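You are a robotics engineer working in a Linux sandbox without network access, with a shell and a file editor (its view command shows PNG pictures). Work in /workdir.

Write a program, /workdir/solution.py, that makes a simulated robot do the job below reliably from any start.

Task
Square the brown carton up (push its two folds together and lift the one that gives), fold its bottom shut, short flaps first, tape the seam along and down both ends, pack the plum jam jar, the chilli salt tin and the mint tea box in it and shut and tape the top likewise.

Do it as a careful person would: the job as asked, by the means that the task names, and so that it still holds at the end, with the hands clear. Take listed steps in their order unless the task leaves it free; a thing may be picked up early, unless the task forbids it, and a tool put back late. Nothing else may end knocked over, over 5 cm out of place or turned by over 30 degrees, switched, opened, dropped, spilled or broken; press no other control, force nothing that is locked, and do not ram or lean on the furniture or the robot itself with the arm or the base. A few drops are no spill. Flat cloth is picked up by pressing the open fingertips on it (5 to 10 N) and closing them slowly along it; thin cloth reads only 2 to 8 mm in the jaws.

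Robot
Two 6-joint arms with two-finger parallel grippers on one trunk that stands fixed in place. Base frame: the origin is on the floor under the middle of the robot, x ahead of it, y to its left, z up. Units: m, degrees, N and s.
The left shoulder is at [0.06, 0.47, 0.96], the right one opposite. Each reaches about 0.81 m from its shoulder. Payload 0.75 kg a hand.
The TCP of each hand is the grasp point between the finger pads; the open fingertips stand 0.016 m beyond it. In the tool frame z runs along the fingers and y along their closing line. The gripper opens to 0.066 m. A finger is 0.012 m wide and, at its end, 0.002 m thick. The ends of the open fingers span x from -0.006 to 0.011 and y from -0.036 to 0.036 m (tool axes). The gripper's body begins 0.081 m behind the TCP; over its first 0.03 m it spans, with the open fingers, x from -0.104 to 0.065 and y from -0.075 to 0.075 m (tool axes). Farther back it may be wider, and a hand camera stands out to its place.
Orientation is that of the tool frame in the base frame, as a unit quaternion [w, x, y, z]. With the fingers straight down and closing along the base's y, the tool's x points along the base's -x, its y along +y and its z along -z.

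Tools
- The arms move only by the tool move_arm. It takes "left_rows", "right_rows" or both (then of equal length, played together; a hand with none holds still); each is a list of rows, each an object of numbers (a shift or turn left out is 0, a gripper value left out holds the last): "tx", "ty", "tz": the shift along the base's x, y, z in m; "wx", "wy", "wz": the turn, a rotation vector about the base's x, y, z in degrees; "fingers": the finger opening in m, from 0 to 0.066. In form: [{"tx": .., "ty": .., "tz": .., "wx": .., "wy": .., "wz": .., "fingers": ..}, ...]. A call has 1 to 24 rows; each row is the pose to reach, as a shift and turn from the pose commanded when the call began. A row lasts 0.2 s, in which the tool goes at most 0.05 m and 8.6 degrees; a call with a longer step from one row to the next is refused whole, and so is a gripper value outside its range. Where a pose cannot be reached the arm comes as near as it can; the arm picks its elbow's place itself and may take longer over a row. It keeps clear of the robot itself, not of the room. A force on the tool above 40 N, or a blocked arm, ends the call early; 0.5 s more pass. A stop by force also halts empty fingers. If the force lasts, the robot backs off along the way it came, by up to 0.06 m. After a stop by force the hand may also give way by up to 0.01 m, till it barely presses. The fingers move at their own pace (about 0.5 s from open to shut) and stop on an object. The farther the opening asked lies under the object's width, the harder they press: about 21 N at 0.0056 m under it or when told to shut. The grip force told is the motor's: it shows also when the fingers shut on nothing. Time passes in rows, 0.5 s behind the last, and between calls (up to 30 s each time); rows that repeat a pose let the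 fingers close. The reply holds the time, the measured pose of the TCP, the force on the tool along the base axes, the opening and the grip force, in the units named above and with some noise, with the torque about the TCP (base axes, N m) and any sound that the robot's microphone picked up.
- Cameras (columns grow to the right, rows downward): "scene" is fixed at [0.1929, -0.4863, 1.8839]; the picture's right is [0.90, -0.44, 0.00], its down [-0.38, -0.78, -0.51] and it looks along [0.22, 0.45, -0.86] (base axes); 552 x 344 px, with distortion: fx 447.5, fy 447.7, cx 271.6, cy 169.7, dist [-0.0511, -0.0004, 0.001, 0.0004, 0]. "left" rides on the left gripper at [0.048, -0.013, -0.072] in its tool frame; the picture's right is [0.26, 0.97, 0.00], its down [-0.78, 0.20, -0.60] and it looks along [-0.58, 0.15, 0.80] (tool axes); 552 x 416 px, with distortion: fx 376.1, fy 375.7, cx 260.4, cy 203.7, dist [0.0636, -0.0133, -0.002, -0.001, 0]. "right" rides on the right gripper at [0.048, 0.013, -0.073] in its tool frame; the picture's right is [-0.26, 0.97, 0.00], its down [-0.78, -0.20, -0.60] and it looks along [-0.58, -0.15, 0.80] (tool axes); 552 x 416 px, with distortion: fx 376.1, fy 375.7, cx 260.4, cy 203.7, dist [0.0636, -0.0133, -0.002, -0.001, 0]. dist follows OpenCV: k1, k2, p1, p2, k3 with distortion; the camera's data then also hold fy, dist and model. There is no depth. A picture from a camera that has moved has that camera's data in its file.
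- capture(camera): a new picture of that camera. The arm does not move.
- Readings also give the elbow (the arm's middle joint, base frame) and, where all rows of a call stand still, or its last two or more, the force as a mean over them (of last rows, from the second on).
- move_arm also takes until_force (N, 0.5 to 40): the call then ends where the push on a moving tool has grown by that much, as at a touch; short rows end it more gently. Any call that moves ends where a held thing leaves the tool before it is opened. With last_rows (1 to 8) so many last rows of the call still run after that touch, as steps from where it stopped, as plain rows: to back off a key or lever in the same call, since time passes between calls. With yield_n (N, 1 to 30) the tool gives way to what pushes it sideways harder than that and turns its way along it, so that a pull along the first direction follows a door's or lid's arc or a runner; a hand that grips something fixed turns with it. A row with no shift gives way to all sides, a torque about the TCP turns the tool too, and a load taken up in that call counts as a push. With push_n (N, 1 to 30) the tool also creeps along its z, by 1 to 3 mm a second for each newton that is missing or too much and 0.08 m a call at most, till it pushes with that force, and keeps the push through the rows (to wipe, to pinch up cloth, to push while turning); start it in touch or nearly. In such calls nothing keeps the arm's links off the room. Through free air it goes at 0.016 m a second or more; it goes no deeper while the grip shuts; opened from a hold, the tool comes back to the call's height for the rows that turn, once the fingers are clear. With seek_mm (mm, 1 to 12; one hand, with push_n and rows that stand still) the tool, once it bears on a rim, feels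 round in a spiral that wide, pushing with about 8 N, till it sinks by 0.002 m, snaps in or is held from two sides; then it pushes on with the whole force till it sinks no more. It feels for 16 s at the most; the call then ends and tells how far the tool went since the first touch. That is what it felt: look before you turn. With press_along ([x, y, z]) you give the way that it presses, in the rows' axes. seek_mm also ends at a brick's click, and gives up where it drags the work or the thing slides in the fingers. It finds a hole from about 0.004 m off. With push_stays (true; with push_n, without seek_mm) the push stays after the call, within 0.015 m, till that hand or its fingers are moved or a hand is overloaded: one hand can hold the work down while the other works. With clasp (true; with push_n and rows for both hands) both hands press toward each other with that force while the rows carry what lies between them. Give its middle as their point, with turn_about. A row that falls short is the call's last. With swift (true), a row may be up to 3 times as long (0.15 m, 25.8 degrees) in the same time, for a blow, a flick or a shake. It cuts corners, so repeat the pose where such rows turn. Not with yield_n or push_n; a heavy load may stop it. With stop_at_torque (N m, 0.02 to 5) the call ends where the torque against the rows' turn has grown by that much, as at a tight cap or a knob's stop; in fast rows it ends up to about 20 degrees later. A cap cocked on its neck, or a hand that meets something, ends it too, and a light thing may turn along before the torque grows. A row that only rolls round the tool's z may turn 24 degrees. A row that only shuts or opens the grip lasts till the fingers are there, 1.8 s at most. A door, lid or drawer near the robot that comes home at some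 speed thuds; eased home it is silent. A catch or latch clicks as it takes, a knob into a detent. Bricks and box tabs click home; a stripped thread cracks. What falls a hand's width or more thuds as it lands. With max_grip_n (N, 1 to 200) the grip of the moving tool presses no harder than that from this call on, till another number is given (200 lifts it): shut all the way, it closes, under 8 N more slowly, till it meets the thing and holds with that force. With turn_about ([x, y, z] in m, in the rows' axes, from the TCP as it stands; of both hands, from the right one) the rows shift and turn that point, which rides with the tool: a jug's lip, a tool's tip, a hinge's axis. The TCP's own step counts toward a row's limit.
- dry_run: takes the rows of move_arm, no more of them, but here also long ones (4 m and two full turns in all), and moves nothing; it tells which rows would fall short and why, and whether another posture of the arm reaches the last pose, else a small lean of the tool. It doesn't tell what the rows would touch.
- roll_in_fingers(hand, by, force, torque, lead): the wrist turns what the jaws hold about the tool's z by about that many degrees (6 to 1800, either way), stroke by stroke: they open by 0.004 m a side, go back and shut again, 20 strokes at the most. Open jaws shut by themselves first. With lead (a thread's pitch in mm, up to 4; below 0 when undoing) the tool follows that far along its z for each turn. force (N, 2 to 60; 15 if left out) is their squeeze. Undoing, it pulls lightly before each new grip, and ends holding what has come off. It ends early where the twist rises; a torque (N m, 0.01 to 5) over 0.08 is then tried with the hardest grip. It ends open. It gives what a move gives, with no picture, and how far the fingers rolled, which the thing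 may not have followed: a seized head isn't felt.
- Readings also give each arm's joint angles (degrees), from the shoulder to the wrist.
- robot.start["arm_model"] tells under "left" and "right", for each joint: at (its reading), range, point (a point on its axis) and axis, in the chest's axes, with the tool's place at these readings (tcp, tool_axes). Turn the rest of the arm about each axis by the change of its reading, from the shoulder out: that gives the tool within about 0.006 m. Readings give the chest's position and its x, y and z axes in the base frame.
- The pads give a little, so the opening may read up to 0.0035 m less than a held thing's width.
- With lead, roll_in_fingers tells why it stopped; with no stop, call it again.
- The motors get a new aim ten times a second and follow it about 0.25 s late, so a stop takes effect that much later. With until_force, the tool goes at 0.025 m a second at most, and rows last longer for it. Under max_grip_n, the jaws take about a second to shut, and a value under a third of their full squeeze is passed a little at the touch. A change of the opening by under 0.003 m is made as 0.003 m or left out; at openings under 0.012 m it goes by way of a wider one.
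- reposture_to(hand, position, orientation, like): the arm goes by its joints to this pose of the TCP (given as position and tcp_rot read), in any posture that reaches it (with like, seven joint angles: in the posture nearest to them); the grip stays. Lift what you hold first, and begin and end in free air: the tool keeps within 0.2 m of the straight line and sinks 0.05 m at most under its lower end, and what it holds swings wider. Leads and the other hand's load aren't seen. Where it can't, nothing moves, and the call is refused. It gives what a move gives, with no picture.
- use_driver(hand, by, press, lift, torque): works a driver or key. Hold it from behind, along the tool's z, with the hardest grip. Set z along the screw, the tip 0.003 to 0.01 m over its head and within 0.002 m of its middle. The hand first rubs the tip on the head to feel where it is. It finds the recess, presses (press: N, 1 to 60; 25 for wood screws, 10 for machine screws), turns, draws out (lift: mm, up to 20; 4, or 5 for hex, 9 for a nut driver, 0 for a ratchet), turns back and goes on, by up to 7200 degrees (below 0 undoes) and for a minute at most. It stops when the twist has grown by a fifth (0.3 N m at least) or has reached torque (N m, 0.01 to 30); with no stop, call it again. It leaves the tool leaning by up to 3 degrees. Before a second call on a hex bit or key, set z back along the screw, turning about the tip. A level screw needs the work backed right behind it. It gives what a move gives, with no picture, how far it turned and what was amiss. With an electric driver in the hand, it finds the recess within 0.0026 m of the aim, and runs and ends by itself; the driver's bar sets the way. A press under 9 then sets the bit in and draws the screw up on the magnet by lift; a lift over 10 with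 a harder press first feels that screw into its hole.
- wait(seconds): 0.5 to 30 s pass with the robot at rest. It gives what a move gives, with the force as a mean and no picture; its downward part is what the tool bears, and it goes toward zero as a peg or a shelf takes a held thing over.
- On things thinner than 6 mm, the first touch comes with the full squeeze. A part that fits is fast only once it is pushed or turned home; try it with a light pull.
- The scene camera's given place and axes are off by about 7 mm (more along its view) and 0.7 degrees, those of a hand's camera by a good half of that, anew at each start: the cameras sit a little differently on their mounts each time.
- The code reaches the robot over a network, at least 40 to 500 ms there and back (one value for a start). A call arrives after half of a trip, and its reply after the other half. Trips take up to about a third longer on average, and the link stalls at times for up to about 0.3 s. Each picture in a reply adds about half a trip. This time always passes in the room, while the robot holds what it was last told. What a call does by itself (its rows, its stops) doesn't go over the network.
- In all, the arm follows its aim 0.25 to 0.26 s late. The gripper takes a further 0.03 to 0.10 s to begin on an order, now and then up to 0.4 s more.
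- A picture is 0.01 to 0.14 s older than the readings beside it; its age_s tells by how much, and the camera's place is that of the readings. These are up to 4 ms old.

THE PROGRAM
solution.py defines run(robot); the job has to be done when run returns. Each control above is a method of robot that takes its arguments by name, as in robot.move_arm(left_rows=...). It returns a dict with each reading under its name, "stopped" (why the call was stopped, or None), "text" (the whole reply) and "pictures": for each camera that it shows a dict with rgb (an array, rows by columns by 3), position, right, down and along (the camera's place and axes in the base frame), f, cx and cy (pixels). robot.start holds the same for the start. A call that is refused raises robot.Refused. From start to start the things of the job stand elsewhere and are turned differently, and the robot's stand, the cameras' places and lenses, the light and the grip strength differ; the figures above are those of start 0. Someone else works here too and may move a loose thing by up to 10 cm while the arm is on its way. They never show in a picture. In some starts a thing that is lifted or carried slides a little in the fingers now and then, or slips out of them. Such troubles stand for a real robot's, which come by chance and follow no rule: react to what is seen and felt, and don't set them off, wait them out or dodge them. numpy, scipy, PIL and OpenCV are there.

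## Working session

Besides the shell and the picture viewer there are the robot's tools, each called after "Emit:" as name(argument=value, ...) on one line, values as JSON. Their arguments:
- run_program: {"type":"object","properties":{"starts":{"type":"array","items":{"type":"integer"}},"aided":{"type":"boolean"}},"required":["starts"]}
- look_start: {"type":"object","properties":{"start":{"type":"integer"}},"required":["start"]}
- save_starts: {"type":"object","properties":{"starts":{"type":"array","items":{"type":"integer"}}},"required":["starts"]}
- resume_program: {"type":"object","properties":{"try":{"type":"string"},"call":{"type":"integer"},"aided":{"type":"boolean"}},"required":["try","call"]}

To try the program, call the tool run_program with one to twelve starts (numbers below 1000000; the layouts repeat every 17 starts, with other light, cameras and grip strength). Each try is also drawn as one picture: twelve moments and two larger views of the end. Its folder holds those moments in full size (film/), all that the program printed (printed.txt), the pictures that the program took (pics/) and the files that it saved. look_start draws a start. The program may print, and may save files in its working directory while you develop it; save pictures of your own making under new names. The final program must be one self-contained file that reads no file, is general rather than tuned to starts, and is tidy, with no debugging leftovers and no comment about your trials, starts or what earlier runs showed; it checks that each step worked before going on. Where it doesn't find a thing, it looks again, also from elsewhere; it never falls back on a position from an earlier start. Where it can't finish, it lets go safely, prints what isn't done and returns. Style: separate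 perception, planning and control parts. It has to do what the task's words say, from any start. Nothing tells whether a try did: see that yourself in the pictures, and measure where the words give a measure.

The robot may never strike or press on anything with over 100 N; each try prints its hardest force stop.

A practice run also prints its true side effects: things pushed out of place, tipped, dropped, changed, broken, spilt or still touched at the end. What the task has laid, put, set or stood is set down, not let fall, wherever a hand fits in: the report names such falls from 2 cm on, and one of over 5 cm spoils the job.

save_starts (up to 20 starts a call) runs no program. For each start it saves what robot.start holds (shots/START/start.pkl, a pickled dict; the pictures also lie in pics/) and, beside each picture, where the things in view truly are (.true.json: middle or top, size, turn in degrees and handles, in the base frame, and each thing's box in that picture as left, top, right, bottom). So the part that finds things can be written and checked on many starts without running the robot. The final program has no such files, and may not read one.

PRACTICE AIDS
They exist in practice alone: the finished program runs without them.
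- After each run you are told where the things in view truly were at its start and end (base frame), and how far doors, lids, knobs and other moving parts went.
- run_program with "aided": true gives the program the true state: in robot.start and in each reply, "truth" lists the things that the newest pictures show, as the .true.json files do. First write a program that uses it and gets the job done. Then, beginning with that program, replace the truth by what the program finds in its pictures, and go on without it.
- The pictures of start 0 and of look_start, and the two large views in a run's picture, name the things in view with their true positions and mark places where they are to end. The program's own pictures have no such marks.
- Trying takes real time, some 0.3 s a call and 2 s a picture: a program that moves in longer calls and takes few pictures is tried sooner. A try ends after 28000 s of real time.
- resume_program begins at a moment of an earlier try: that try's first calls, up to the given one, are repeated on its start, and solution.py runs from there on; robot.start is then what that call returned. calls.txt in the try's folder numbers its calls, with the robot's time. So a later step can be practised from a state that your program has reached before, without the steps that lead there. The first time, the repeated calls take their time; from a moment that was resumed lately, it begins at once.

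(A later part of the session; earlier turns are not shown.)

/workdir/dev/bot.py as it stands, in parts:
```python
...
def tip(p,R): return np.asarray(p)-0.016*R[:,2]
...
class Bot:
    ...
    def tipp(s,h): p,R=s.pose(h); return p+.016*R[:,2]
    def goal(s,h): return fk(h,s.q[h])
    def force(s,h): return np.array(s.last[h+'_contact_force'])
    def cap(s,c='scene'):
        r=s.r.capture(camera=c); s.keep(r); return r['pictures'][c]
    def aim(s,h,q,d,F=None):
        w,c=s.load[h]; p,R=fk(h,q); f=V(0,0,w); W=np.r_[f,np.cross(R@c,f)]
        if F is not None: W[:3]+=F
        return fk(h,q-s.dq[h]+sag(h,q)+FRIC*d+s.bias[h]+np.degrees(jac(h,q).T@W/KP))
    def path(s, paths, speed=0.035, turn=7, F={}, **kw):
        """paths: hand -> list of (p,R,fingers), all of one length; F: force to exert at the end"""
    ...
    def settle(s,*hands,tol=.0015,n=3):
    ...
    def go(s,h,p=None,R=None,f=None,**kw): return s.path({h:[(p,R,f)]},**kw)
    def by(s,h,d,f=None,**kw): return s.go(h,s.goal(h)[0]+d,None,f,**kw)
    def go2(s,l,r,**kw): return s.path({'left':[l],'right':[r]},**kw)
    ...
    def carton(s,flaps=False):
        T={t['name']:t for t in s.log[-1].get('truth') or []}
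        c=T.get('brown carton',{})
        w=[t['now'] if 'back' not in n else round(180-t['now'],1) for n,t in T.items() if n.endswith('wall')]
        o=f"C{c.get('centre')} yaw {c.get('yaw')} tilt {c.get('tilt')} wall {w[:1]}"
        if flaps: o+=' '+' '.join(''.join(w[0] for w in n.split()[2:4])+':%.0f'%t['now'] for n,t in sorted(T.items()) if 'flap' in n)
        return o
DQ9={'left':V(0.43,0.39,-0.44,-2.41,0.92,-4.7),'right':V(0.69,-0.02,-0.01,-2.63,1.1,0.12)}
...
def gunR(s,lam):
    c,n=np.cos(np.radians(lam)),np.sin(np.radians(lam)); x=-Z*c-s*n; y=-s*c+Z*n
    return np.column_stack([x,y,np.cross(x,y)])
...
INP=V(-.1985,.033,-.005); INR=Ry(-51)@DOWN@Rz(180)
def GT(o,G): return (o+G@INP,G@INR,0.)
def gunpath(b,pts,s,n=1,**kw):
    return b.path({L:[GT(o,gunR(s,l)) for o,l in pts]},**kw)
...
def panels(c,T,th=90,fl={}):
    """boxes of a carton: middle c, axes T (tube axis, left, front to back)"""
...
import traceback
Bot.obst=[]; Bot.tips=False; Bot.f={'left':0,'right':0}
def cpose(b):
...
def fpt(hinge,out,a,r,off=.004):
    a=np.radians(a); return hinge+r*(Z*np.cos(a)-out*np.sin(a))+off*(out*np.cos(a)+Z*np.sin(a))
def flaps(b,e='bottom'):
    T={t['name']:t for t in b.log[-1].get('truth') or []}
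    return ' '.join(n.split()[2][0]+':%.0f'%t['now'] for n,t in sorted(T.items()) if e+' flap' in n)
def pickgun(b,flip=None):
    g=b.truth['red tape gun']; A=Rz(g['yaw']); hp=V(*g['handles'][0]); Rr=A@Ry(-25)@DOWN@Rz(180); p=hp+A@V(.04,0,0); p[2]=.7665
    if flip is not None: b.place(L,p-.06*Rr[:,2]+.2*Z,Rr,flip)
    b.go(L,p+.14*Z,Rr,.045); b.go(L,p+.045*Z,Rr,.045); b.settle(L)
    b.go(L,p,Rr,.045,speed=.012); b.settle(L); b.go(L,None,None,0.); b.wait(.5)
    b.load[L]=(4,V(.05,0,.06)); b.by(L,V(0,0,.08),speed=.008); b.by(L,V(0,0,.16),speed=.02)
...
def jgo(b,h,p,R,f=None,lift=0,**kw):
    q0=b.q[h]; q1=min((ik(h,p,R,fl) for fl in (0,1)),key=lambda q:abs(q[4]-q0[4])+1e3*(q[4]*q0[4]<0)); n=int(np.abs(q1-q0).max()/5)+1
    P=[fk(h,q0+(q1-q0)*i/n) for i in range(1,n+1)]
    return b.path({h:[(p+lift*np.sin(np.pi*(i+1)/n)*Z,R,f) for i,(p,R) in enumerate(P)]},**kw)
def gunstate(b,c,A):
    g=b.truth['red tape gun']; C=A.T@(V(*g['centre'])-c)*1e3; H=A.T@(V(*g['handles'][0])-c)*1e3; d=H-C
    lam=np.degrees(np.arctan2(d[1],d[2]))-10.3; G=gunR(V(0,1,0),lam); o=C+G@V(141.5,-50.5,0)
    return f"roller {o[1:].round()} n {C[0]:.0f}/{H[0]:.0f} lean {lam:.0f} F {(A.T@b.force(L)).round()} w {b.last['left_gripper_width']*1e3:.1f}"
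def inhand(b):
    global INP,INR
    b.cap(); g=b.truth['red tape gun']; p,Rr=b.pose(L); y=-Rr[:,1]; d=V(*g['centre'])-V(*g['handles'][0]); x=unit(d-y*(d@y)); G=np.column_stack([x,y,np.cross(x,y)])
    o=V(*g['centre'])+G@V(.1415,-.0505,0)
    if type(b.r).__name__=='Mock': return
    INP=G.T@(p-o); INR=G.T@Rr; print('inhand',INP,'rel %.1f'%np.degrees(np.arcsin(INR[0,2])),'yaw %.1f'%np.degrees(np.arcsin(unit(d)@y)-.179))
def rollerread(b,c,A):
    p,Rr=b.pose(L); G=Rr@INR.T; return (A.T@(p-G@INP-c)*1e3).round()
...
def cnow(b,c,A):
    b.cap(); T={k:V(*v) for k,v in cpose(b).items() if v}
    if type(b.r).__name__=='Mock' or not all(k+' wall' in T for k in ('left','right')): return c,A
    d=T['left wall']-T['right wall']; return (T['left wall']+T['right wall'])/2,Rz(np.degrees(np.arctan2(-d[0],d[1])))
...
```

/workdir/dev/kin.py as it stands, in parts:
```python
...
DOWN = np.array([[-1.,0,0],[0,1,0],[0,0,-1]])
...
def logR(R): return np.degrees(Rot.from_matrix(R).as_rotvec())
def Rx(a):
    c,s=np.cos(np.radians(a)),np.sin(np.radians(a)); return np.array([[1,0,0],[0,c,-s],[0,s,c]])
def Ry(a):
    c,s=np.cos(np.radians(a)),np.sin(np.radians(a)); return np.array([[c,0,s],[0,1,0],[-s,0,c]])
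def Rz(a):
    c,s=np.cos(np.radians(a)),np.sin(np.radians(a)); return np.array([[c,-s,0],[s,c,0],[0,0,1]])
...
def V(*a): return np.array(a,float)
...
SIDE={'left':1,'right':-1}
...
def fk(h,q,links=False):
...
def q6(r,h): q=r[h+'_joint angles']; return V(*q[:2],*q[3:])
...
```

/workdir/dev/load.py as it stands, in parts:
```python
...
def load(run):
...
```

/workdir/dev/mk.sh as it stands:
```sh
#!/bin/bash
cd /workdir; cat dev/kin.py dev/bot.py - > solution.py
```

View /workdir/tmp/m.png

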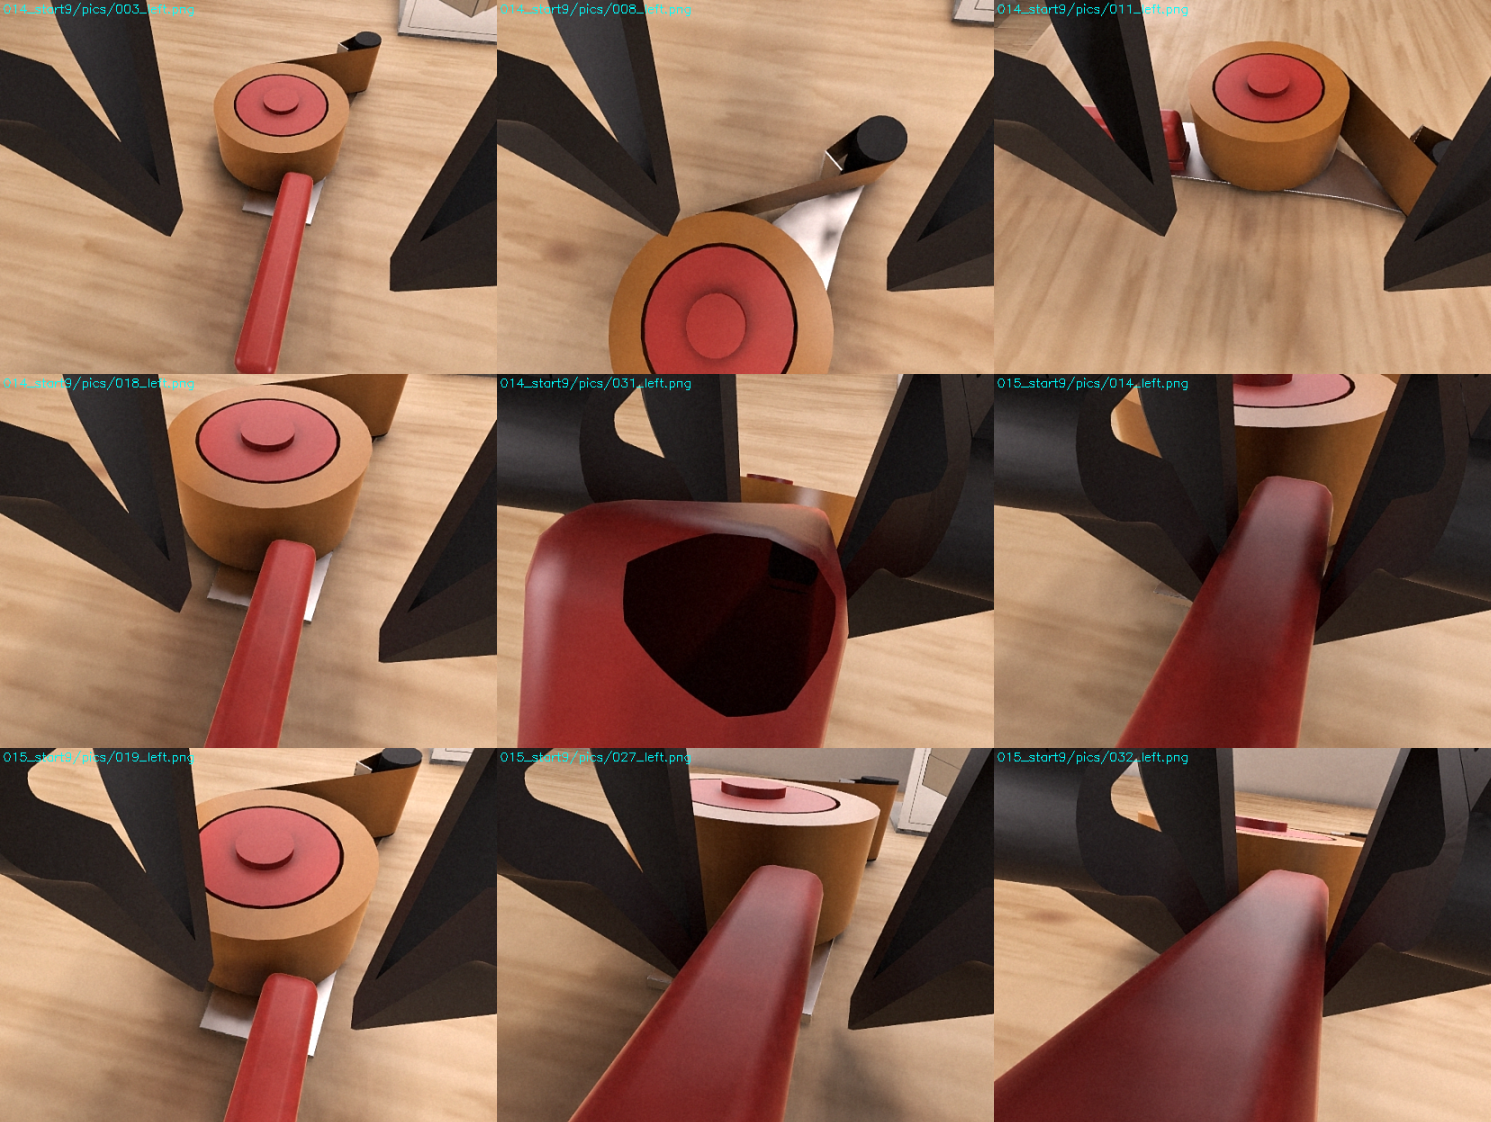

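```bash
cd /workdir; python3 - <<'EOF'
s=open('dev/bot.py').read()
s=s.replace("        if F is not None: W[:3]+=F\n","        if F is not None: W+=np.r_[F,np.cross(R@s.at[h],F)]\n")
s=s.replace("Bot.obst=[];","Bot.at={'left':V(0,0,0),'right':V(0,0,0)}; Bot.obst=[];")
open('dev/bot.py','w').write(s)
EOF
dev/mk.sh <<'EOF'
@guarded
def run(robot,S):
    b=S['b']=Bot(robot,DQ9,'057_start9'); b.f={L:0,R:0}; b.bias={h:np.zeros(6) for h in SIDE}
    c=V(.3765,.0325,.841); A=Rz(-39.3); W=lambda *a:c+A@V(*a); s=A[:,1]; shut=dict(lt=90,rt=90,ft=90,bt=90)
    b.obst=panels(c-.0505*Z,A@Ry(90),fl=shut|dict(lb=90,rb=90,fb=53,bb=50))
    RH=A@Ry(62)@DOWN; bar=lambda n,l,z,f=.03:(W(n,l,z)-RH@V(-.003,0,.016),RH,f)
    b.go2((b.goal(L)[0]+A@V(-.06,0,.07),None,0),(b.goal(R)[0]+A@V(.05,0,.05),None,0))
    b.go(L,V(.30,.33,1.0),DOWN); pickgun(b,False); inhand(b); b.at[L]=INR.T@-INP
    b.go(R,*bar(-.025,.02,.075)); b.settle(R); b.obst=panels(c-.0505*Z,A@Ry(90),fl=shut|dict(lb=90,rb=90,fb=90,bb=90))
    b.go(R,*bar(-.022,.02,0),speed=.01,F={R:-14*Z})
    def G(pts,**k): gunpath(b,[(W(0,l,z),lam) for l,z,lam in pts],s,**k)
    def tell(t): b.cap(); print(t,b.last['t'],gunstate(b,c,A),'read',rollerread(b,c,A),flaps(b,'top'),b.truth['brown carton']['centre'][:2])
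    b.by(L,V(-.04,0,.12)); jgo(b,L,*GT(W(-.05,-.15,.07),gunR(s,0))); G([(-.15,.02,0),(-.14,-.045,0)]); b.settle(L); inhand(b); b.at[L]=INR.T@-INP; tell('before')
    G([(-.1205,-.045,0)],speed=.005,F={L:4.5*s}); tell('wall')
    G([(-.1205,-.004,0)],speed=.006,F={L:4.5*s+2*Z}); tell('edge')
    G([(-.119,.007,0)],speed=.005,F={L:3*s+1*Z}); G([(-.112,.0115,0),(-.10,.0115,0)],speed=.005,F={L:2*s-4*Z}); tell('corner')
    G([(-.045,.0115,3)],speed=.007,F={L:2*s-8*Z}); tell('top')
    b.by(R,V(0,0,.01)); b.by(R,A@V(.05,0,.04),speed=.012)
    G([(.09,.0115,22)],speed=.008,F={L:2*s-8*Z}); tell('top')
    RB=A@Rx(33)@Ry(15)@DOWN; back=lambda g,z=-.025:(tip(W(0,-.109-g,z),RB),RB,0)
    b.go(R,W(.09,-.12,.07),A@Rx(18)@Ry(35)@DOWN,0); b.go(R,*back(.02,.03)); b.go(R,*back(.012)); b.settle(R); b.go(R,*back(0),speed=.006,F={R:1*s})
    G([(.103,.0115,42)],speed=.005,turn=4,F={L:2*s-7*Z}); tell('end')
    G([(.117,.008,50)],speed=.005,turn=4,F={L:-4*Z-1*s})
    b.path({L:[GT(W(0,.1205,-.004),gunR(s,56))],R:[back(0)]},speed=.005,turn=4,F={L:-2*Z-4*s,R:4*s}); tell('over')
    b.path({L:[GT(W(0,.1205,z),gunR(s,56)) for z in (-.015,-.06)],R:[back(0)]*2},speed=.006,F={L:-2*Z-6*s,R:6*s}); tell('wall')
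    for lam in (45,36,28,20,12):
        G([(.1205,-.06,lam)],turn=3,F={L:-4*s}); tell('cut%d'%lam)
        if 'snap' in b.log[-2]['text']: break
    b.path({L:[GT(W(0,.15,-.06),gunR(s,30))],R:[back(.02)]},speed=.008); tell('away')
    b.cap(R); G([(.17,.02,30)],speed=.012); tell('up')
EOF
python3 dev/mock.py 9 057
```

```text
MOCK: t=598 line 420 close l-gun-table:-50
['solution.py", line 178, in run', 'solution.py", line 421, in run', '/solution.py", line 153, in go', 'olution.py", line 107, in path'] <run_path>.Unreach: right [0.4089 0.0214 0.9382] None
mock done, t=602
```

```bash
cd /workdir; sed -i 's/RH=A@Ry(62)@DOWN; bar/RH=A@Rz(-8)@Ry(62)@DOWN; bar/; s/bar(-.025,.02,.075)/bar(-.025,.015,.065)/; s/bar(-.022,.02,0)/bar(-.022,.02,0)/' solution.py; python3 dev/mock.py 9 057
```

```text
MOCK: t=598 line 420 close l-gun-table:-50
MOCK: t=606 line 422 close r-finger-fb:3 r-finger-bb:3
MOCK: t=622 line 426 close l-gun-r:3
MOCK: t=623 line 427 close l-gun-r:3
MOCK: t=627 line 429 close l-r-hands:8
MOCK: t=630 line 430 close l-r-hands:10
MOCK: t=631 line 430 close l-r-hands:12
MOCK: t=633 line 431 close l-r-hands:2
MOCK: t=646 line 434 close l-gun-bb:4
MOCK: t=658 line 439 close l-gun-l:-2 l-gun-lb:-1 l-gun-bb:1
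MOCK: t=659 line 439 close l-gun-bb:2 l-gun-l:-2 l-gun-lb:-2
MOCK: t=660 line 439 close l-gun-bb:-0 l-gun-l:-2 l-gun-lb:1
MOCK: t=661 line 439 close l-gun-bb:-1 l-gun-l:-2 l-gun-lb:-2
MOCK: t=662 line 441 close l-gun-bb:-2 l-gun-l:-2 l-gun-lb:-2
mock done, t=667
```

```bash
cd /workdir; sed -i 's/G(\[(-.045,.0115,3)\]/G([(-.07,.0115,0)]/; s/bar(-.022,.02,0)/bar(-.016,.02,0)/' solution.py; python3 dev/mock.py 9 057 | grep hands
```

```text
MOCK: t=632 line 431 close l-r-hands:2
```

Emit:
resume_program(try="057_start9", call=333, aided=true)

```text
start 9: the program ran to its end; ended at 699 s after 67 calls; force stops 0; side effects: tape gun is still touched; picture: runs/058_start9/film.png
truly, at the start (base frame, m): brown carton middle [0.415, 0.07, 0.742], turned -90.0 degrees; plum jam jar middle [0.583, -0.303, 0.775], turned 97.0 degrees; brown carton inside top [0.372, 0.07, 0.818], turned -90.0 degrees; chilli salt tin middle [0.494, -0.313, 0.77], turned 97.0 degrees; mint tea box middle [0.404, -0.324, 0.777], turned 97.0 degrees; brown carton left bottom flap middle [0.332, 0.1, 0.748], turned to 0.0 degrees (shut 90.0, open 0.0); brown carton front bottom flap middle [0.328, 0.07, 0.742], turned to 0.0 degrees (shut 90.0, open 0.0); brown carton left wall middle [0.415, 0.1, 0.748], turned to 2.0 degrees (shut 90.0, open 0.0); pantry tray middle [0.494, -0.313, 0.746], turned 97.0 degrees; brown carton right wall middle [0.414, -0.11, 0.744], turned to 2.0 degrees (shut 90.0, open 0.0); brown carton left top flap middle [0.497, 0.1, 0.748], turned to 0.0 degrees (shut 90.0, open 0.0); brown carton front top flap middle [0.501, 0.07, 0.742], turned to 0.0 degrees (shut 90.0, open 0.0); brown carton back wall middle [0.414, -0.08, 0.751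], turned to 178.0 degrees (shut 90.0, open 0.0); brown carton back bottom flap middle [0.328, -0.08, 0.751], turned to 0.0 degrees (shut 90.0, open 0.0); brown carton back top flap middle [0.501, -0.08, 0.751], turned to 0.0 degrees (shut 90.0, open 0.0); red tape gun middle [0.456, 0.35, 0.769], turned 0.0 degrees
truly, at the end (base frame, m): brown carton middle [0.478, -0.053, 0.79], turned -135.0 degrees; plum jam jar middle [0.466, 0.047, 0.778], turned 136.0 degrees; brown carton inside top [0.424, 0.001, 0.748], turned -135.0 degrees; chilli salt tin middle [0.423, 0.0, 0.769], turned 135.0 degrees; brown carton right wall middle [0.346, -0.076, 0.79], turned to 87.5 degrees (shut 90.0, open 0.0); brown carton right top flap middle [0.372, -0.048, 0.835], turned to 88.7 degrees (shut 90.0, open 0.0); red tape gun middle [0.502, 0.182, 1.006], turned -130.0 degrees; brown carton back top flap middle [0.387, 0.03, 0.861], turned to 52.9 degrees (shut 90.0, open 0.0); brown carton back wall middle [0.366, 0.051, 0.79], turned to 92.5 degrees (shut 90.0, open 0.0); brown carton front top flap middle [0.459, -0.034, 0.864], turned to 46.5 degrees (shut 90.0, open 0.0); brown carton front bottom flap middle [0.451, -0.026, 0.742], turned to 90.0 degrees (shut 90.0, open 0.0); brown carton left top flap middle [0.472, 0.046, 0.835], turned to 88.6 degrees (shut 90.0, open 0.0); brown carton left bottom flap middle [0.472, 0.046, 0.745], turned to 89.7 degrees (shut 90.0, open 0.0); brown carton left wall middle [0.498, 0.074, 0.79], turned to 87.5 degrees (shut 90.0, open 0.0); pantry tray middle [0.494, -0.313, 0.746], turned 97.0 degrees; leaflet middle [0.805, 0.05, 0.873], turned -90.0 degrees
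truly, parts that move: brown carton left bottom flap turns from 90 (shut) to 0 (open) degrees: 0 at the start, 0 to 89.9 on the way, 89.7 at the end; brown carton front bottom flap turns from 90 (shut) to 0 (open) degrees: 0 at the start, 0 to 90.2 on the way, 90 at the end; brown carton left wall turns from 90 (shut) to 0 (open) degrees: 2 at the start, 2 to 87.5 on the way, 87.5 at the end; brown carton right wall turns from 90 (shut) to 0 (open) degrees: 2 at the start, 2 to 87.5 on the way, 87.5 at the end; brown carton left top flap turns from 90 (shut) to 0 (open) degrees: 0 at the start, -25.1 to 109.7 on the way, 88.6 at the end; brown carton front top flap turns from 90 (shut) to 0 (open) degrees: 0 at the start, -32.1 to 82 on the way, 46.5 at the end; brown carton back wall turns from 90 (shut) to 0 (open) degrees: 178 at the start, 92.5 to 178 on the way, 92.5 at the end; brown carton back bottom flap turns from 90 (shut) to 0 (open) degrees: 0 at the start, 0 to 90.2 on the way, 90 at the end
inhand [-0.1988  0.0363 -0.008 ] rel 50.4 yaw 0.5
inhand [-0.2031  0.0316 -0.0052] rel 51.7 yaw 0.2
before 631.6 roller [-147.  -47.] n 6/3 lean 1 F [-0. -0. -3.] w 21.8 read [  11. -146.  -47.] b:90 f:82 l:90 r:90 [0.472, -0.035]
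wall 634.8 roller [-127.  -44.] n 2/1 lean 2 F [ 4. -8. -4.] w 22.9 read [   6. -110.  -41.] b:90 f:82 l:90 r:90 [0.472, -0.035]
edge 637.8 roller [-120.    5.] n 6/4 lean 3 F [ 0. -3. -4.] w 23.0 read [ 12. -99.   9.] b:90 f:82 l:90 r:90 [0.472, -0.035]
corner 641.9 roller [-89.  10.] n 1/2 lean -1 F [ 6. -3.  1.] w 21.8 read [  2. -89.  12.] b:90 f:82 l:90 r:90 [0.472, -0.035]
top 644.5 roller [-61.  11.] n -1/-0 lean -1 F [ 3. -4.  4.] w 21.8 read [ -2. -64.  11.] b:90 f:82 l:90 r:90 [0.472, -0.035]
top 656.5 roller [117.  -0.] n -2/1 lean 18 F [-1. -1. -1.] w 22.0 read [ -3. 116.   1.] b:73 f:46 l:89 r:89 [0.472, -0.035]
end 669.5 roller [129. -15.] n -6/-1 lean 36 F [-5. -2. -4.] w 22.0 read [ -9. 129. -13.] b:53 f:47 l:89 r:89 [0.477, -0.034]
over 675.2 roller [125. -13.] n 1/2 lean 51 F [-3.  2. -4.] w 23.0 read [ -1. 114.   3.] b:53 f:47 l:89 r:89 [0.477, -0.034]
wall 679.0 roller [127. -66.] n -0/2 lean 52 F [ 1.  5. -2.] w 23.6 read [ -1. 113. -49.] b:53 f:47 l:89 r:89 [0.477, -0.033]
cut45 681.4 roller [131. -59.] n 3/2 lean 43 F [ 4.  8. -6.] w 23.6 read [  5. 116. -44.] b:52 f:47 l:89 r:89 [0.478, -0.035]
cut36 683.8 roller [145. -57.] n 7/2 lean 33 F [ 4. 11. -3.] w 23.4 read [  9. 129. -44.] b:53 f:46 l:89 r:89 [0.478, -0.04]
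cut28 686.0 roller [136. -51.] n 8/4 lean 25 F [4. 7. 0.] w 23.6 read [ 11. 116. -40.] b:75 f:46 l:89 r:89 [0.478, -0.053]
cut20 688.2 roller [142. -46.] n 8/4 lean 17 F [2. 9. 3.] w 23.2 read [ 13. 122. -40.] b:78 f:46 l:89 r:89 [0.478, -0.053]
cut12 690.4 roller [147. -40.] n 8/4 lean 8 F [2. 9. 4.] w 23.4 read [ 14. 126. -38.] b:82 f:46 l:89 r:90 [0.478, -0.053]
away 694.4 roller [162. -64.] n 2/2 lean 25 F [-4. -2. -4.] w 23.2 read [  1. 144. -55.] b:53 f:46 l:89 r:89 [0.478, -0.053]
up 698.0 roller [182.  15.] n 2/3 lean 25 F [ 2. -0. -6.] w 23.2 read [  2. 162.  24.] b:53 f:46 l:89 r:89 [0.478, -0.053]
```

```bash
cd /workdir; python3 - <<'EOF'
exec(open('dev/kin.py').read()); exec(open('dev/bot.py').read())
Lg=pickle.load(open('runs/058_start9/log.pkl','rb'))
c=V(.3765,.0325,.841); A=Rz(-39.3); t=0
for r in Lg[:36]:
    if 'right_position' in r:
        t=r['t']; o=[]
        for h in SIDE:
            q=q6(r,h)+DQ9[h]; p,Rr=fk(h,q); pg,Rg=fk(h,r['state']['q'][h]); o+=[(A.T@(p+.016*Rr[:,2]-c)*1e3).round(),(A.T@(p-pg)*1e3).round(),(A.T@V(*r[h+'_contact_force'])).round()]
        print(t,*o)
    if r.get('pics'): print('   ',[(x['centre'],x['yaw']) for x in r.get('truth') or [] if x['name']=='brown carton'])
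EOF
ls runs/058_start9/film
```

```text
583.5 [-64.  18.  51.] [1. 0. 3.] [ 4. -0. -2.] [-15.  -6.  32.] [-54.  -8. -20.] [-2. -3.  0.]
    [([0.438, -0.014, 0.79], -129.0)]
585.5 [-122.   19.  118.] [ 3.  1. -0.] [ 3.  1. -0.] [ 91.   3. 103.] [ 1. -0.  1.] [-2. -7. -0.]
588.0 [-247.  182.  139.] [ 1. -0. -4.] [-1.  0. -1.] [ 91.   3. 103.] [ 1. -0.  1.] [-1. -6. -1.]
591.4 [-185.  236.  167.] [0. 0. 1.] [3. 1. 0.] [ 91.   3. 104.] [1. 0. 1.] [-3. -5. -2.]
593.1 [-164.  251.   51.] [ 1. -1. -0.] [1. 0. 2.] [ 91.   3. 104.] [1. 0. 1.] [-1. -4. -1.]
594.6 [-165.  250.  -45.] [ 0. -1. -1.] [ 1. -1.  1.] [ 91.   3. 103.] [1. 0. 1.] [-1. -6. -1.]
596.4 [-166.  250.  -90.] [-1. -1. -1.] [ 1. -1.  0.] [ 91.   3. 103.] [1. 0. 1.] [-2. -4. -0.]
597.5 [-164.  252.  -87.] [2. 0. 2.] [-1. -0. -1.] [ 91.   3. 103.] [1. 0. 1.] [-2. -4. -1.]
598.7 [-166.  252.  -91.] [-1.  0. -1.] [ 1. -0.  1.] [ 91.   3. 103.] [1. 0. 1.] [-1. -4. -0.]
600.0 [-167.  252.  -91.] [-1.  0. -2.] [ 0. -1.  2.] [ 91.   4. 104.] [1. 1. 1.] [-1. -2.  0.]
601.4 [-167.  252.  -91.] [-1.  0. -2.] [2. 1. 3.] [ 91.   4. 104.] [1. 1. 1.] [-0. -3. -0.]
604.4 [-166.  255.   -9.] [-0.  3. -0.] [ 0.  0. -6.] [ 91.   4. 103.] [1. 1. 0.] [-1. -3.  0.]
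606.9 [-167.  257.  150.] [-1.  5. -1.] [-0.  0. -7.] [ 91.   4. 102.] [ 2.  1. -0.] [ 0. -3. -0.]
    [([0.459, -0.021, 0.79], -123.0)]
609.5 [-167.  257.  150.] [-1.  5. -1.] [ 0.  0. -6.] [-28.  14.  68.] [-1. -1.  0.] [0. 0. 1.]
610.8 [-166.  257.  151.] [-1.  5.  0.] [ 0. -0. -6.] [-28.  16.  70.] [-2.  1.  3.] [-1. -7. -0.]
612.0 [-166.  257.  151.] [-1.  5.  0.] [ 1.  1. -6.] [-26.  15.  67.] [ 1.  0. -1.] [-1. -1.  1.]
614.5 [-166.  257.  152.] [-0.  5.  1.] [-0. -0. -5.] [-23.  18.   1.] [-6. -1. -1.] [-2. -4. 20.]
616.3 [-196.  232.  270.] [ 0.  5. -1.] [-0. -0. -6.] [-23.  19.   1.] [-6. -1. -1.] [-1. -4. 20.]
622.0 [-38.  16. 281.] [ 2.  5. -1.] [-4.  2. -6.] [-22.  19.   1.] [-5. -1. -1.] [-3. -2. 19.]
626.1 [ -29. -184.  258.] [3. 2. 1.] [-4.  5. -8.] [-22.  19.   1.] [-5. -1. -1.] [-4. -2. 19.]
628.0 [  21. -176.  136.] [ 3.  0. -6.] [ 6. -4. -4.] [-22.  19.   1.] [-5. -1. -1.] [-3. -3. 19.]
629.3 [  17. -173.  139.] [-1.  3. -2.] [ 2. -2. -5.] [-22.  20.   1.] [-5. -0. -1.] [-3. -3. 19.]
630.4 [  19. -176.  145.] [0. 0. 3.] [-3.  3. -5.] [-22.  20.   1.] [-5. -0. -1.] [-3. -2. 19.]
631.6 [  20. -176.  145.] [ 1. -0.  3.] [-0. -0. -3.] [-22.  20.   1.] [-5. -0. -1.] [-3. -2. 20.]
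    [([0.472, -0.035, 0.79], -125.0)]
    [([0.472, -0.035, 0.79], -125.0)]
634.8 [  17. -152.  147.] [ 1. -0.  1.] [ 4. -8. -4.] [-22.  20.   1.] [-5. -0. -1.] [-3. -2. 18.]
    [([0.472, -0.035, 0.79], -125.0)]
637.8 [  20. -142.  197.] [ 5.  9. 10.] [ 0. -3. -4.] [-22.  20.   1.] [-5. -0. -1.] [-3. -1. 20.]
    [([0.472, -0.035, 0.79], -125.0)]
640.0 [  21. -136.  206.] [ 5. 14.  8.] [-2.  1. -6.] [-21.  20.   1.] [-4. -0. -1.] [-3. -2. 19.]
641.9 [  17. -126.  201.] [ 2.  5. -1.] [ 6. -3.  1.] [-21.  20.   1.] [-4. -0. -1.] [-3. -2. 19.]
    [([0.472, -0.035, 0.79], -125.0)]
644.5 [ 14. -97. 201.] [-1.  4. -1.] [ 3. -4.  4.] [-21.  20.   1.] [-4. -0. -1.] [-2. -2. 19.]
    [([0.472, -0.035, 0.79], -125.0)]
00_507s.png
01_563s.png
02_607s.png
03_633s.png
04_638s.png
05_645s.png
06_670s.png
07_679s.png
08_684s.png
09_689s.png
10_695s.png
11_699s.png
```

View /workdir/runs/058_start9/film.png

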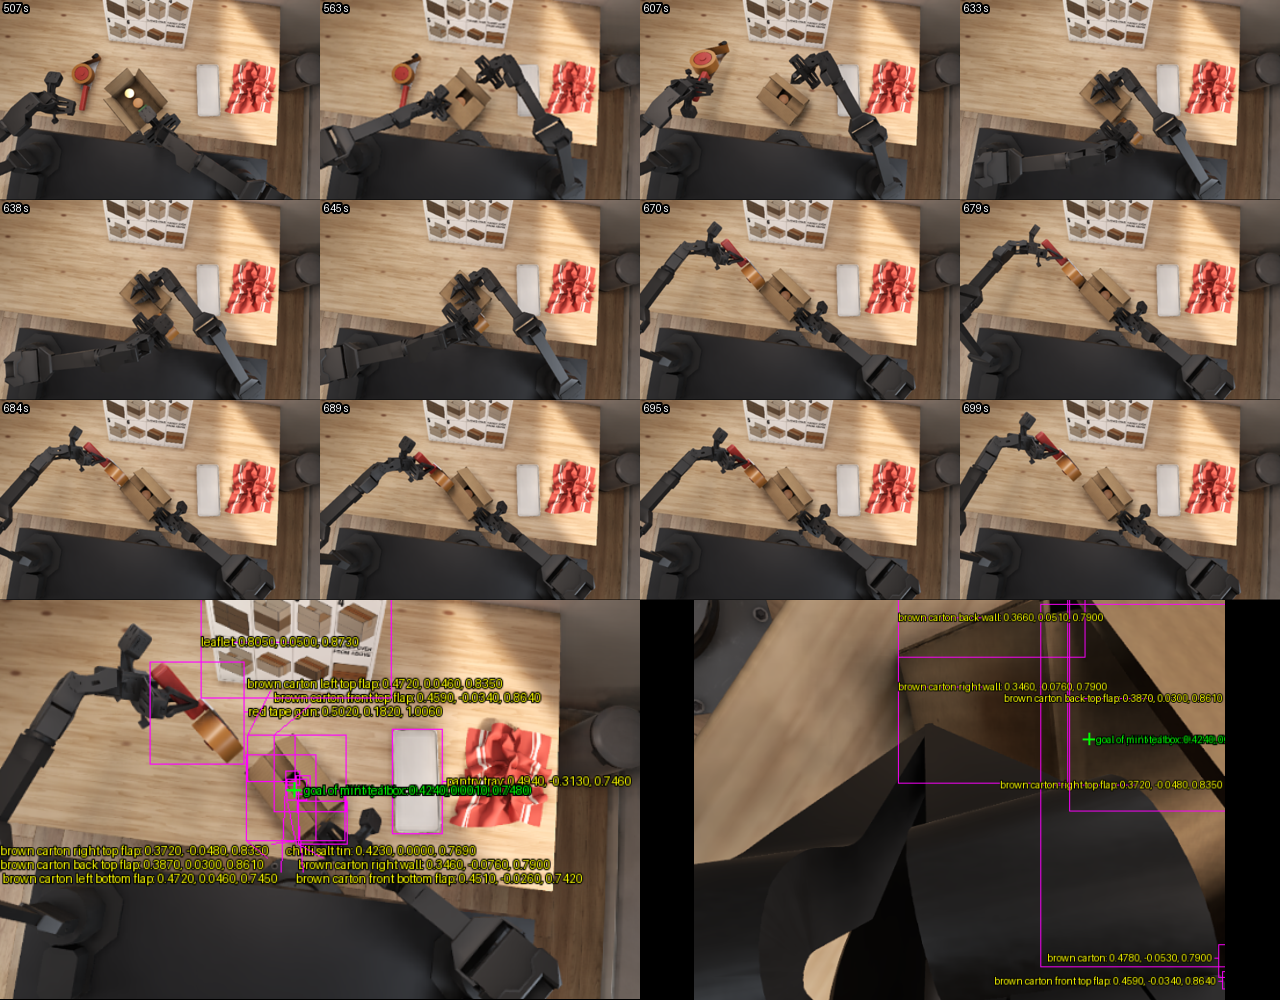

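```bash
cd /workdir; dev/mk.sh <<'EOF'
@guarded
def run(robot,S):
    b=S['b']=Bot(robot,DQ9,'057_start9'); b.f={L:0,R:0}; b.bias={h:np.zeros(6) for h in SIDE}
    c=V(.378,.035,.841); A=Rz(-40); W=lambda *a:c+A@V(*a); s=A[:,1]; n=A[:,0]; shut=dict(lt=90,rt=90,ft=90,bt=90)
    def tell0(t): b.cap(); print(t,flaps(b,'top'),b.carton()[:36],[(A.T@b.force(h)).round() for h in SIDE],[(A.T@(b.tipp(h)-c)*1e3).round() for h in SIDE])
    b.obst=panels(c-.0505*Z,A@Ry(90),fl=shut|dict(lb=90,rb=90,fb=90,bb=-24))
    def lf(a,r=.06,off=.005,t=35,up=0,f=0):
        Rr=A@Rz(-12)@Ry(t)@DOWN; return (tip(fpt(W(.077,-.012,up-.002),n,a,r,off),Rr),Rr,f)
    RH=A@Rz(-12)@Ry(62)@DOWN; bar=lambda n,l,z,f=0:(W(n,l,z)-RH@V(-.003,0,.016),RH,f)
    b.go(R,*lf(-25,.06,.035,30,.06)); b.go(R,*lf(-25,.055,.035,35)); b.settle(R); b.obst=[]
    b.path({R:[lf(a,.06,t=np.interp(a,[0,60],[35,55])) for a in np.linspace(-25,60,7)]},speed=.012); tell0('60')
    b.go(R,*bar(-.004,-.012,.034),speed=.008); b.go(R,*bar(-.018,-.012,.0),speed=.008,F={R:-8*Z}); tell0('bar')
    b.by(L,.012*Z); b.by(L,A@V(-.06,0,.07)); b.go(R,*bar(-.018,-.012,.0),F={R:-13*Z})
    b.go(L,V(.30,.33,1.0),DOWN); pickgun(b,False); inhand(b); c,A=cnow(b,c,A); c[2]=.841; s=A[:,1]; print(c,logR(A)); b.at[L]=INR.T@-INP
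    b.obst=panels(c-.0505*Z,A@Ry(90),fl=shut|dict(lb=90,rb=90,fb=90,bb=90))
    def G(pts,**k): gunpath(b,[(W(0,l,z),lam) for l,z,lam in pts],s,**k)
    def tell(t): b.cap(); print(t,b.last['t'],gunstate(b,c,A),'read',rollerread(b,c,A),flaps(b,'top'),b.truth['brown carton']['centre'][:2])
    b.by(L,V(-.04,0,.12)); jgo(b,L,*GT(W(-.08,-.15,.07),gunR(s,0))); G([(-.16,.02,0),(-.14,-.05,0)]); b.settle(L); inhand(b); b.at[L]=INR.T@-INP; tell('before')
    G([(-.1205,-.05,0)],speed=.005,F={L:5*s}); tell('wall')
    G([(-.1205,-.008,0)],speed=.006,F={L:5*s+1*Z}); tell('edge')
    G([(-.123,.006,0)],speed=.005,F={L:2*s+1*Z}); G([(-.116,.0125,0),(-.104,.0115,0)],speed=.005,F={L:1*s-4*Z}); tell('corner')
    G([(-.095,.0115,0)],speed=.007,F={L:1*s-8*Z}); tell('top')
    b.by(R,V(0,0,.01)); b.by(R,A@V(.05,0,.04),speed=.012); b.by(R,A@V(.03,-.04,.01))
    G([(.085,.0115,22)],speed=.008,F={L:1*s-8*Z}); tell('top')
    RB=A@Rx(33)@Ry(15)@DOWN; back=lambda g,z=-.025:(tip(W(0,-.109-g,z),RB),RB,0)
    b.go(R,W(.09,-.12,.07),A@Rx(18)@Ry(35)@DOWN,0); b.go(R,*back(.025,.04)); b.cap(R); b.go(R,*back(.014)); b.settle(R); b.go(R,*back(0.002),speed=.006)
    G([(.098,.0115,42)],speed=.005,turn=4,F={L:1*s-7*Z}); tell('end')
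    G([(.117,.008,50)],speed=.005,turn=4,F={L:-3*Z})
    b.path({L:[GT(W(0,.1205,-.004),gunR(s,56))],R:[back(0)]},speed=.005,turn=4,F={L:-1*Z-3*s,R:3*s}); tell('over')
    b.path({L:[GT(W(0,.1205,z),gunR(s,56)) for z in (-.015,-.055)],R:[back(0)]*2},speed=.006,F={L:-1*Z-6*s,R:6*s}); tell('wall')
    b.obst=[]
    for lam in (45,36,28,20,12):
        G([(.1205,-.058,lam)],turn=3,F={L:-3*s}); tell('cut%d'%lam)
        if 'snap' in b.log[-2]['text']: break
    b.path({L:[GT(W(0,.15,-.06),gunR(s,30))],R:[back(.02)]},speed=.008); tell('away')
    G([(.17,.03,30)],speed=.012); tell('up')
EOF
python3 dev/mock.py 9 057 559.2 | grep -v 'l-gun-[bl]'
```

```text
MOCK: t=586 line 426 close l-gun-table:-50
MOCK: t=604 line 431 close l-gun-r:4
MOCK: t=606 line 432 close l-gun-r:3
MOCK: t=609 line 433 close l-r-hands:8
MOCK: t=610 line 434 close l-r-hands:10
MOCK: t=611 line 435 close l-r-hands:11
mock done, t=651
```

Emit:
resume_program(try="057_start9", call=323, aided=true)

```text
start 9: the program ran to its end; ended at 687 s after 76 calls; force stops 0; side effects: tape gun is still touched; picture: runs/059_start9/film.png
truly, at the start (base frame, m): brown carton middle [0.415, 0.07, 0.742], turned -90.0 degrees; plum jam jar middle [0.583, -0.303, 0.775], turned 97.0 degrees; brown carton inside top [0.372, 0.07, 0.818], turned -90.0 degrees; chilli salt tin middle [0.494, -0.313, 0.77], turned 97.0 degrees; mint tea box middle [0.404, -0.324, 0.777], turned 97.0 degrees; brown carton left bottom flap middle [0.332, 0.1, 0.748], turned to 0.0 degrees (shut 90.0, open 0.0); brown carton front bottom flap middle [0.328, 0.07, 0.742], turned to 0.0 degrees (shut 90.0, open 0.0); brown carton left wall middle [0.415, 0.1, 0.748], turned to 2.0 degrees (shut 90.0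, open 0.0); pantry tray middle [0.494, -0.313, 0.746], turned 97.0 degrees; brown carton right wall middle [0.414, -0.11, 0.744], turned to 2.0 degrees (shut 90.0, open 0.0); brown carton left top flap middle [0.497, 0.1, 0.748], turned to 0.0 degrees (shut 90.0, open 0.0); brown carton front top flap middle [0.501, 0.07, 0.742], turned to 0.0 degrees (shut 90.0, open 0.0); brown carton back wall middle [0.414, -0.08, 0.751], turned to 178.0 degrees (shut 90.0, open 0.0); brown carton back bottom flap middle [0.328, -0.08, 0.751], turned to 0.0 degrees (shut 90.0, open 0.0); brown carton back top flap middle [0.501, -0.08, 0.751], turned to 0.0 degrees (shut 90.0, open 0.0); red tape gun middle [0.456, 0.35, 0.769], turned 0.0 degrees
truly, at the end (base frame, m): brown carton middle [0.61, 0.187, 0.79], turned -131.0 degrees; plum jam jar middle [0.595, 0.283, 0.778], turned 138.0 degrees; brown carton inside top [0.553, 0.238, 0.748], turned -131.0 degrees; red tape gun middle [0.499, 0.178, 1.021], turned -129.0 degrees; brown carton front top flap middle [0.582, 0.212, 0.839], turned to 88.9 degrees (shut 90.0, open 0.0); brown carton back top flap middle [0.52, 0.258, 0.838], turned to 89.7 degrees (shut 90.0, open 0.0); brown carton right top flap middle [0.504, 0.185, 0.834], turned to 89.7 degrees (shut 90.0, open 0.0); brown carton right wall middle [0.48, 0.155, 0.79], turned to 87.5 degrees (shut 90.0, open 0.0); brown carton back wall middle [0.491, 0.284, 0.79], turned to 92.5 degrees (shut 90.0, open 0.0); brown carton left wall middle [0.621, 0.315, 0.79], turned to 87.5 degrees (shut 90.0, open 0.0); pantry tray middle [0.494, -0.313, 0.746], turned 97.0 degrees; leaflet middle [0.805, 0.05, 0.873], turned -90.0 degrees
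truly, parts that move: brown carton left bottom flap turns from 90 (shut) to 0 (open) degrees: 0 at the start, 0 to 89.9 on the way, 89.7 at the end; brown carton front bottom flap turns from 90 (shut) to 0 (open) degrees: 0 at the start, 0 to 90.2 on the way, 90 at the end; brown carton left wall turns from 90 (shut) to 0 (open) degrees: 2 at the start, 2 to 87.5 on the way, 87.5 at the end; brown carton right wall turns from 90 (shut) to 0 (open) degrees: 2 at the start, 2 to 87.5 on the way, 87.5 at the end; brown carton left top flap turns from 90 (shut) to 0 (open) degrees: 0 at the start, -25.1 to 109.7 on the way, 89.7 at the end; brown carton front top flap turns from 90 (shut) to 0 (open) degrees: 0 at the start, -23.6 to 89 on the way, 88.9 at the end; brown carton back wall turns from 90 (shut) to 0 (open) degrees: 178 at the start, 92.5 to 178 on the way, 92.5 at the end; brown carton back bottom flap turns from 90 (shut) to 0 (open) degrees: 0 at the start, 0 to 90.2 on the way, 90 at the end
rray([-7.,  4., 10.]), array([ 4., -2.,  7.])] [array([-34.,  14.,   4.]), array([ 41., -10.,  42.])]
bar b:90 f:89 l:90 r:90 C[0.438, -0.015, 0.79] yaw -129.0 ti [array([-7.,  2., 10.]), array([ 5., -5., 13.])] [array([-33.,  15.,   4.]), array([ -7., -14.,   1.])]
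inhand [-0.1983  0.0365 -0.0066] rel 51.6 yaw 0.2
[0.376  0.0325 0.841 ] [  0.       0.     -39.4968]
inhand [-0.1991  0.0316 -0.0052] rel 51.3 yaw 0.1
before 618.6 roller [-145.  -50.] n 1/1 lean 0 F [ 6. -4. -5.] w 21.8 read [   1. -145.  -49.] b:90 f:89 l:90 r:90 [0.438, -0.014]
   ! 621.8 ['heard: rip']
wall 621.8 roller [-122.  -48.] n 1/1 lean 2 F [ 5. -8. -3.] w 23.0 read [   5. -104.  -44.] b:90 f:89 l:90 r:90 [0.438, -0.014]
edge 624.8 roller [-121.  -10.] n 1/1 lean 3 F [ 0. -4. -7.] w 23.0 read [   4. -101.   -4.] b:90 f:89 l:90 r:90 [0.438, -0.014]
   ! 627.0 ['heard: rip']
corner 628.9 roller [-117.    4.] n -6/-5 lean 1 F [ 5. -6. -3.] w 21.8 read [  -7. -114.    7.] b:90 f:89 l:90 r:90 [0.438, -0.014]
   ! 630.9 ['heard: rip']
top 630.9 roller [-116.    2.] n -10/-7 lean 2 F [ 5. -7.  0.] w 22.0 read [ -13. -113.    6.] b:90 f:89 l:90 r:90 [0.438, -0.014]
top 644.9 roller [86. -5.] n -7/-3 lean 21 F [-5. -3. -5.] w 22.0 read [-12.  92.  -4.] b:90 f:89 l:90 r:90 [0.568, 0.137]
end 658.2 roller [101.  -6.] n -6/-2 lean 40 F [-4. -4. -4.] w 22.0 read [-10. 107.  -6.] b:90 f:89 r:90 [0.578, 0.147]
over 664.2 roller [99. 10.] n 3/5 lean 59 F [-3. -2. -3.] w 21.8 read [  1. 103.  12.] b:90 f:89 l:90 r:90 [0.578, 0.147]
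   ! 667.6 ['heard: snap']
wall 667.6 roller [ 82. -21.] n 6/8 lean 62 F [-0. -0.  3.] w 21.8 read [  4.  86. -20.] b:90 f:89 r:90 [0.578, 0.147]
cut45 670.0 roller [ 82. -31.] n 6/7 lean 51 F [ 3.  0. -2.] w 22.0 read [  7.  90. -32.] b:90 f:89 r:90 [0.578, 0.147]
cut36 672.4 roller [ 81. -38.] n 5/5 lean 43 F [ 4.  2. -4.] w 22.0 read [  6.  90. -39.] b:90 f:89 r:90 [0.578, 0.147]
cut28 674.5 roller [ 86. -47.] n 4/3 lean 33 F [ 5. -0. -4.] w 22.0 read [  3.  91. -44.] b:90 f:89 r:90 [0.578, 0.147]
cut20 676.7 roller [ 89. -54.] n 2/3 lean 25 F [ 6.  2. -6.] w 21.8 read [  1.  94. -51.] b:90 f:89 r:90 [0.578, 0.147]
cut12 678.9 roller [ 93. -57.] n 1/1 lean 16 F [ 4.  1. -5.] w 21.8 read [ -0.  95. -53.] b:90 f:89 l:90 r:90 [0.578, 0.147]
away 682.9 roller [132. -53.] n 3/3 lean 32 F [-4. -4. -3.] w 21.8 read [  4. 136. -51.] b:90 f:89 r:90 [0.61, 0.187]
up 686.2 roller [158.  33.] n 2/1 lean 32 F [ 2. -1. -6.] w 21.8 read [  2. 163.  35.] b:90 f:89 r:90 [0.61, 0.187]
```

```bash
cd /workdir; grep -E " 62[45]\.[0-9] s" runs/059_start9/calls.txt; dev/mk.sh <<'EOF'
@guarded
def run(robot,S):
    global INP,INR
    b=S['b']=Bot(robot,DQ9,'059_start9'); b.f={L:0,R:0}
    INP=V(-.1991,.0316,-.0052); INR=Ry(-51.3)@DOWN@Rz(180); b.at[L]=INR.T@-INP
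    c=V(.376,.0325,.841); A=Rz(-39.5); W=lambda *a:c+A@V(*a); s=A[:,1]; n=A[:,0]
    def G(pts,**k): gunpath(b,[(W(0,l,z),lam) for l,z,lam in pts],s,**k)
    def tell(t): b.cap(); print(t,gunstate(b,c,A),'read',rollerread(b,c,A),flaps(b,'top')[:9],b.truth['brown carton']['centre'][:2])
    G([(-.1205,.002,0)],speed=.005,F={L:3*s+2*Z}); G([(-.1205,.021,0)],speed=.005,F={L:2*Z}); G([(-.098,.019,0)],speed=.005,F={L:2*s}); tell('corner')
    G([(-.095,.0115,0),(-.088,.0115,0)],speed=.005,F={L:2*s-8*Z}); tell('top')
    if type(robot).__name__!='Mock' and rollerread(b,c,A)[1]<-104: return
    b.by(R,V(0,0,.01)); b.by(R,A@V(.05,0,.04),speed=.012); b.by(R,A@V(.03,-.04,.01))
    G([(0,.0115,10)],speed=.008,F={L:2*s-8*Z}); tell('top'); G([(.08,.0115,22)],speed=.008,F={L:2*s-8*Z}); tell('top')
    RB=A@Rx(33)@Ry(15)@DOWN; back=lambda g,z=-.025:(tip(W(0,-.109-g,z),RB),RB,0)
    b.go(R,W(.09,-.12,.07),A@Rx(18)@Ry(35)@DOWN,0); b.go(R,*back(.025,.04)); b.go(R,*back(.014)); b.settle(R); b.go(R,*back(0.002),speed=.006)
    G([(.1,.0115,42)],speed=.005,turn=4,F={L:2*s-7*Z}); tell('end')
    G([(.112,.0115,48)],speed=.005,turn=4,F={L:2*s-5*Z}); G([(.123,.004,52)],speed=.005,turn=4,F={L:2*s-3*Z}); tell('corner')
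    b.path({L:[GT(W(0,.1215,-.012),gunR(s,56))],R:[back(0)]},speed=.005,turn=4,F={L:-3*Z,R:1*s}); tell('over')
    b.path({L:[GT(W(0,.1205,-.014),gunR(s,56))],R:[back(0)]},speed=.005,F={L:-2*Z-6*s,R:6*s})
    b.path({L:[GT(W(0,.1205,-.055),gunR(s,56))],R:[back(0)]},speed=.006,F={L:-2*Z-6*s,R:6*s}); tell('wall')
    for lam in (45,36,28,20,12):
        G([(.1205,-.058,lam)],turn=3,F={L:-3*s}); tell('cut%d'%lam)
        if 'snap' in b.log[-2]['text']: break
    b.path({L:[GT(W(0,.15,-.06),gunR(s,30))],R:[back(.02)]},speed=.008); tell('away')
    G([(.17,.03,30)],speed=.012); tell('up')
EOF
python3 dev/mock.py 9 059 624.8
```

```text
360 624.8 s move_arm
361 625.2 s capture
MOCK: t=627 line 421 close l-r-hands:9
MOCK: t=629 line 422 close l-r-hands:9
MOCK: t=630 line 424 close l-r-hands:10
mock done, t=671
```

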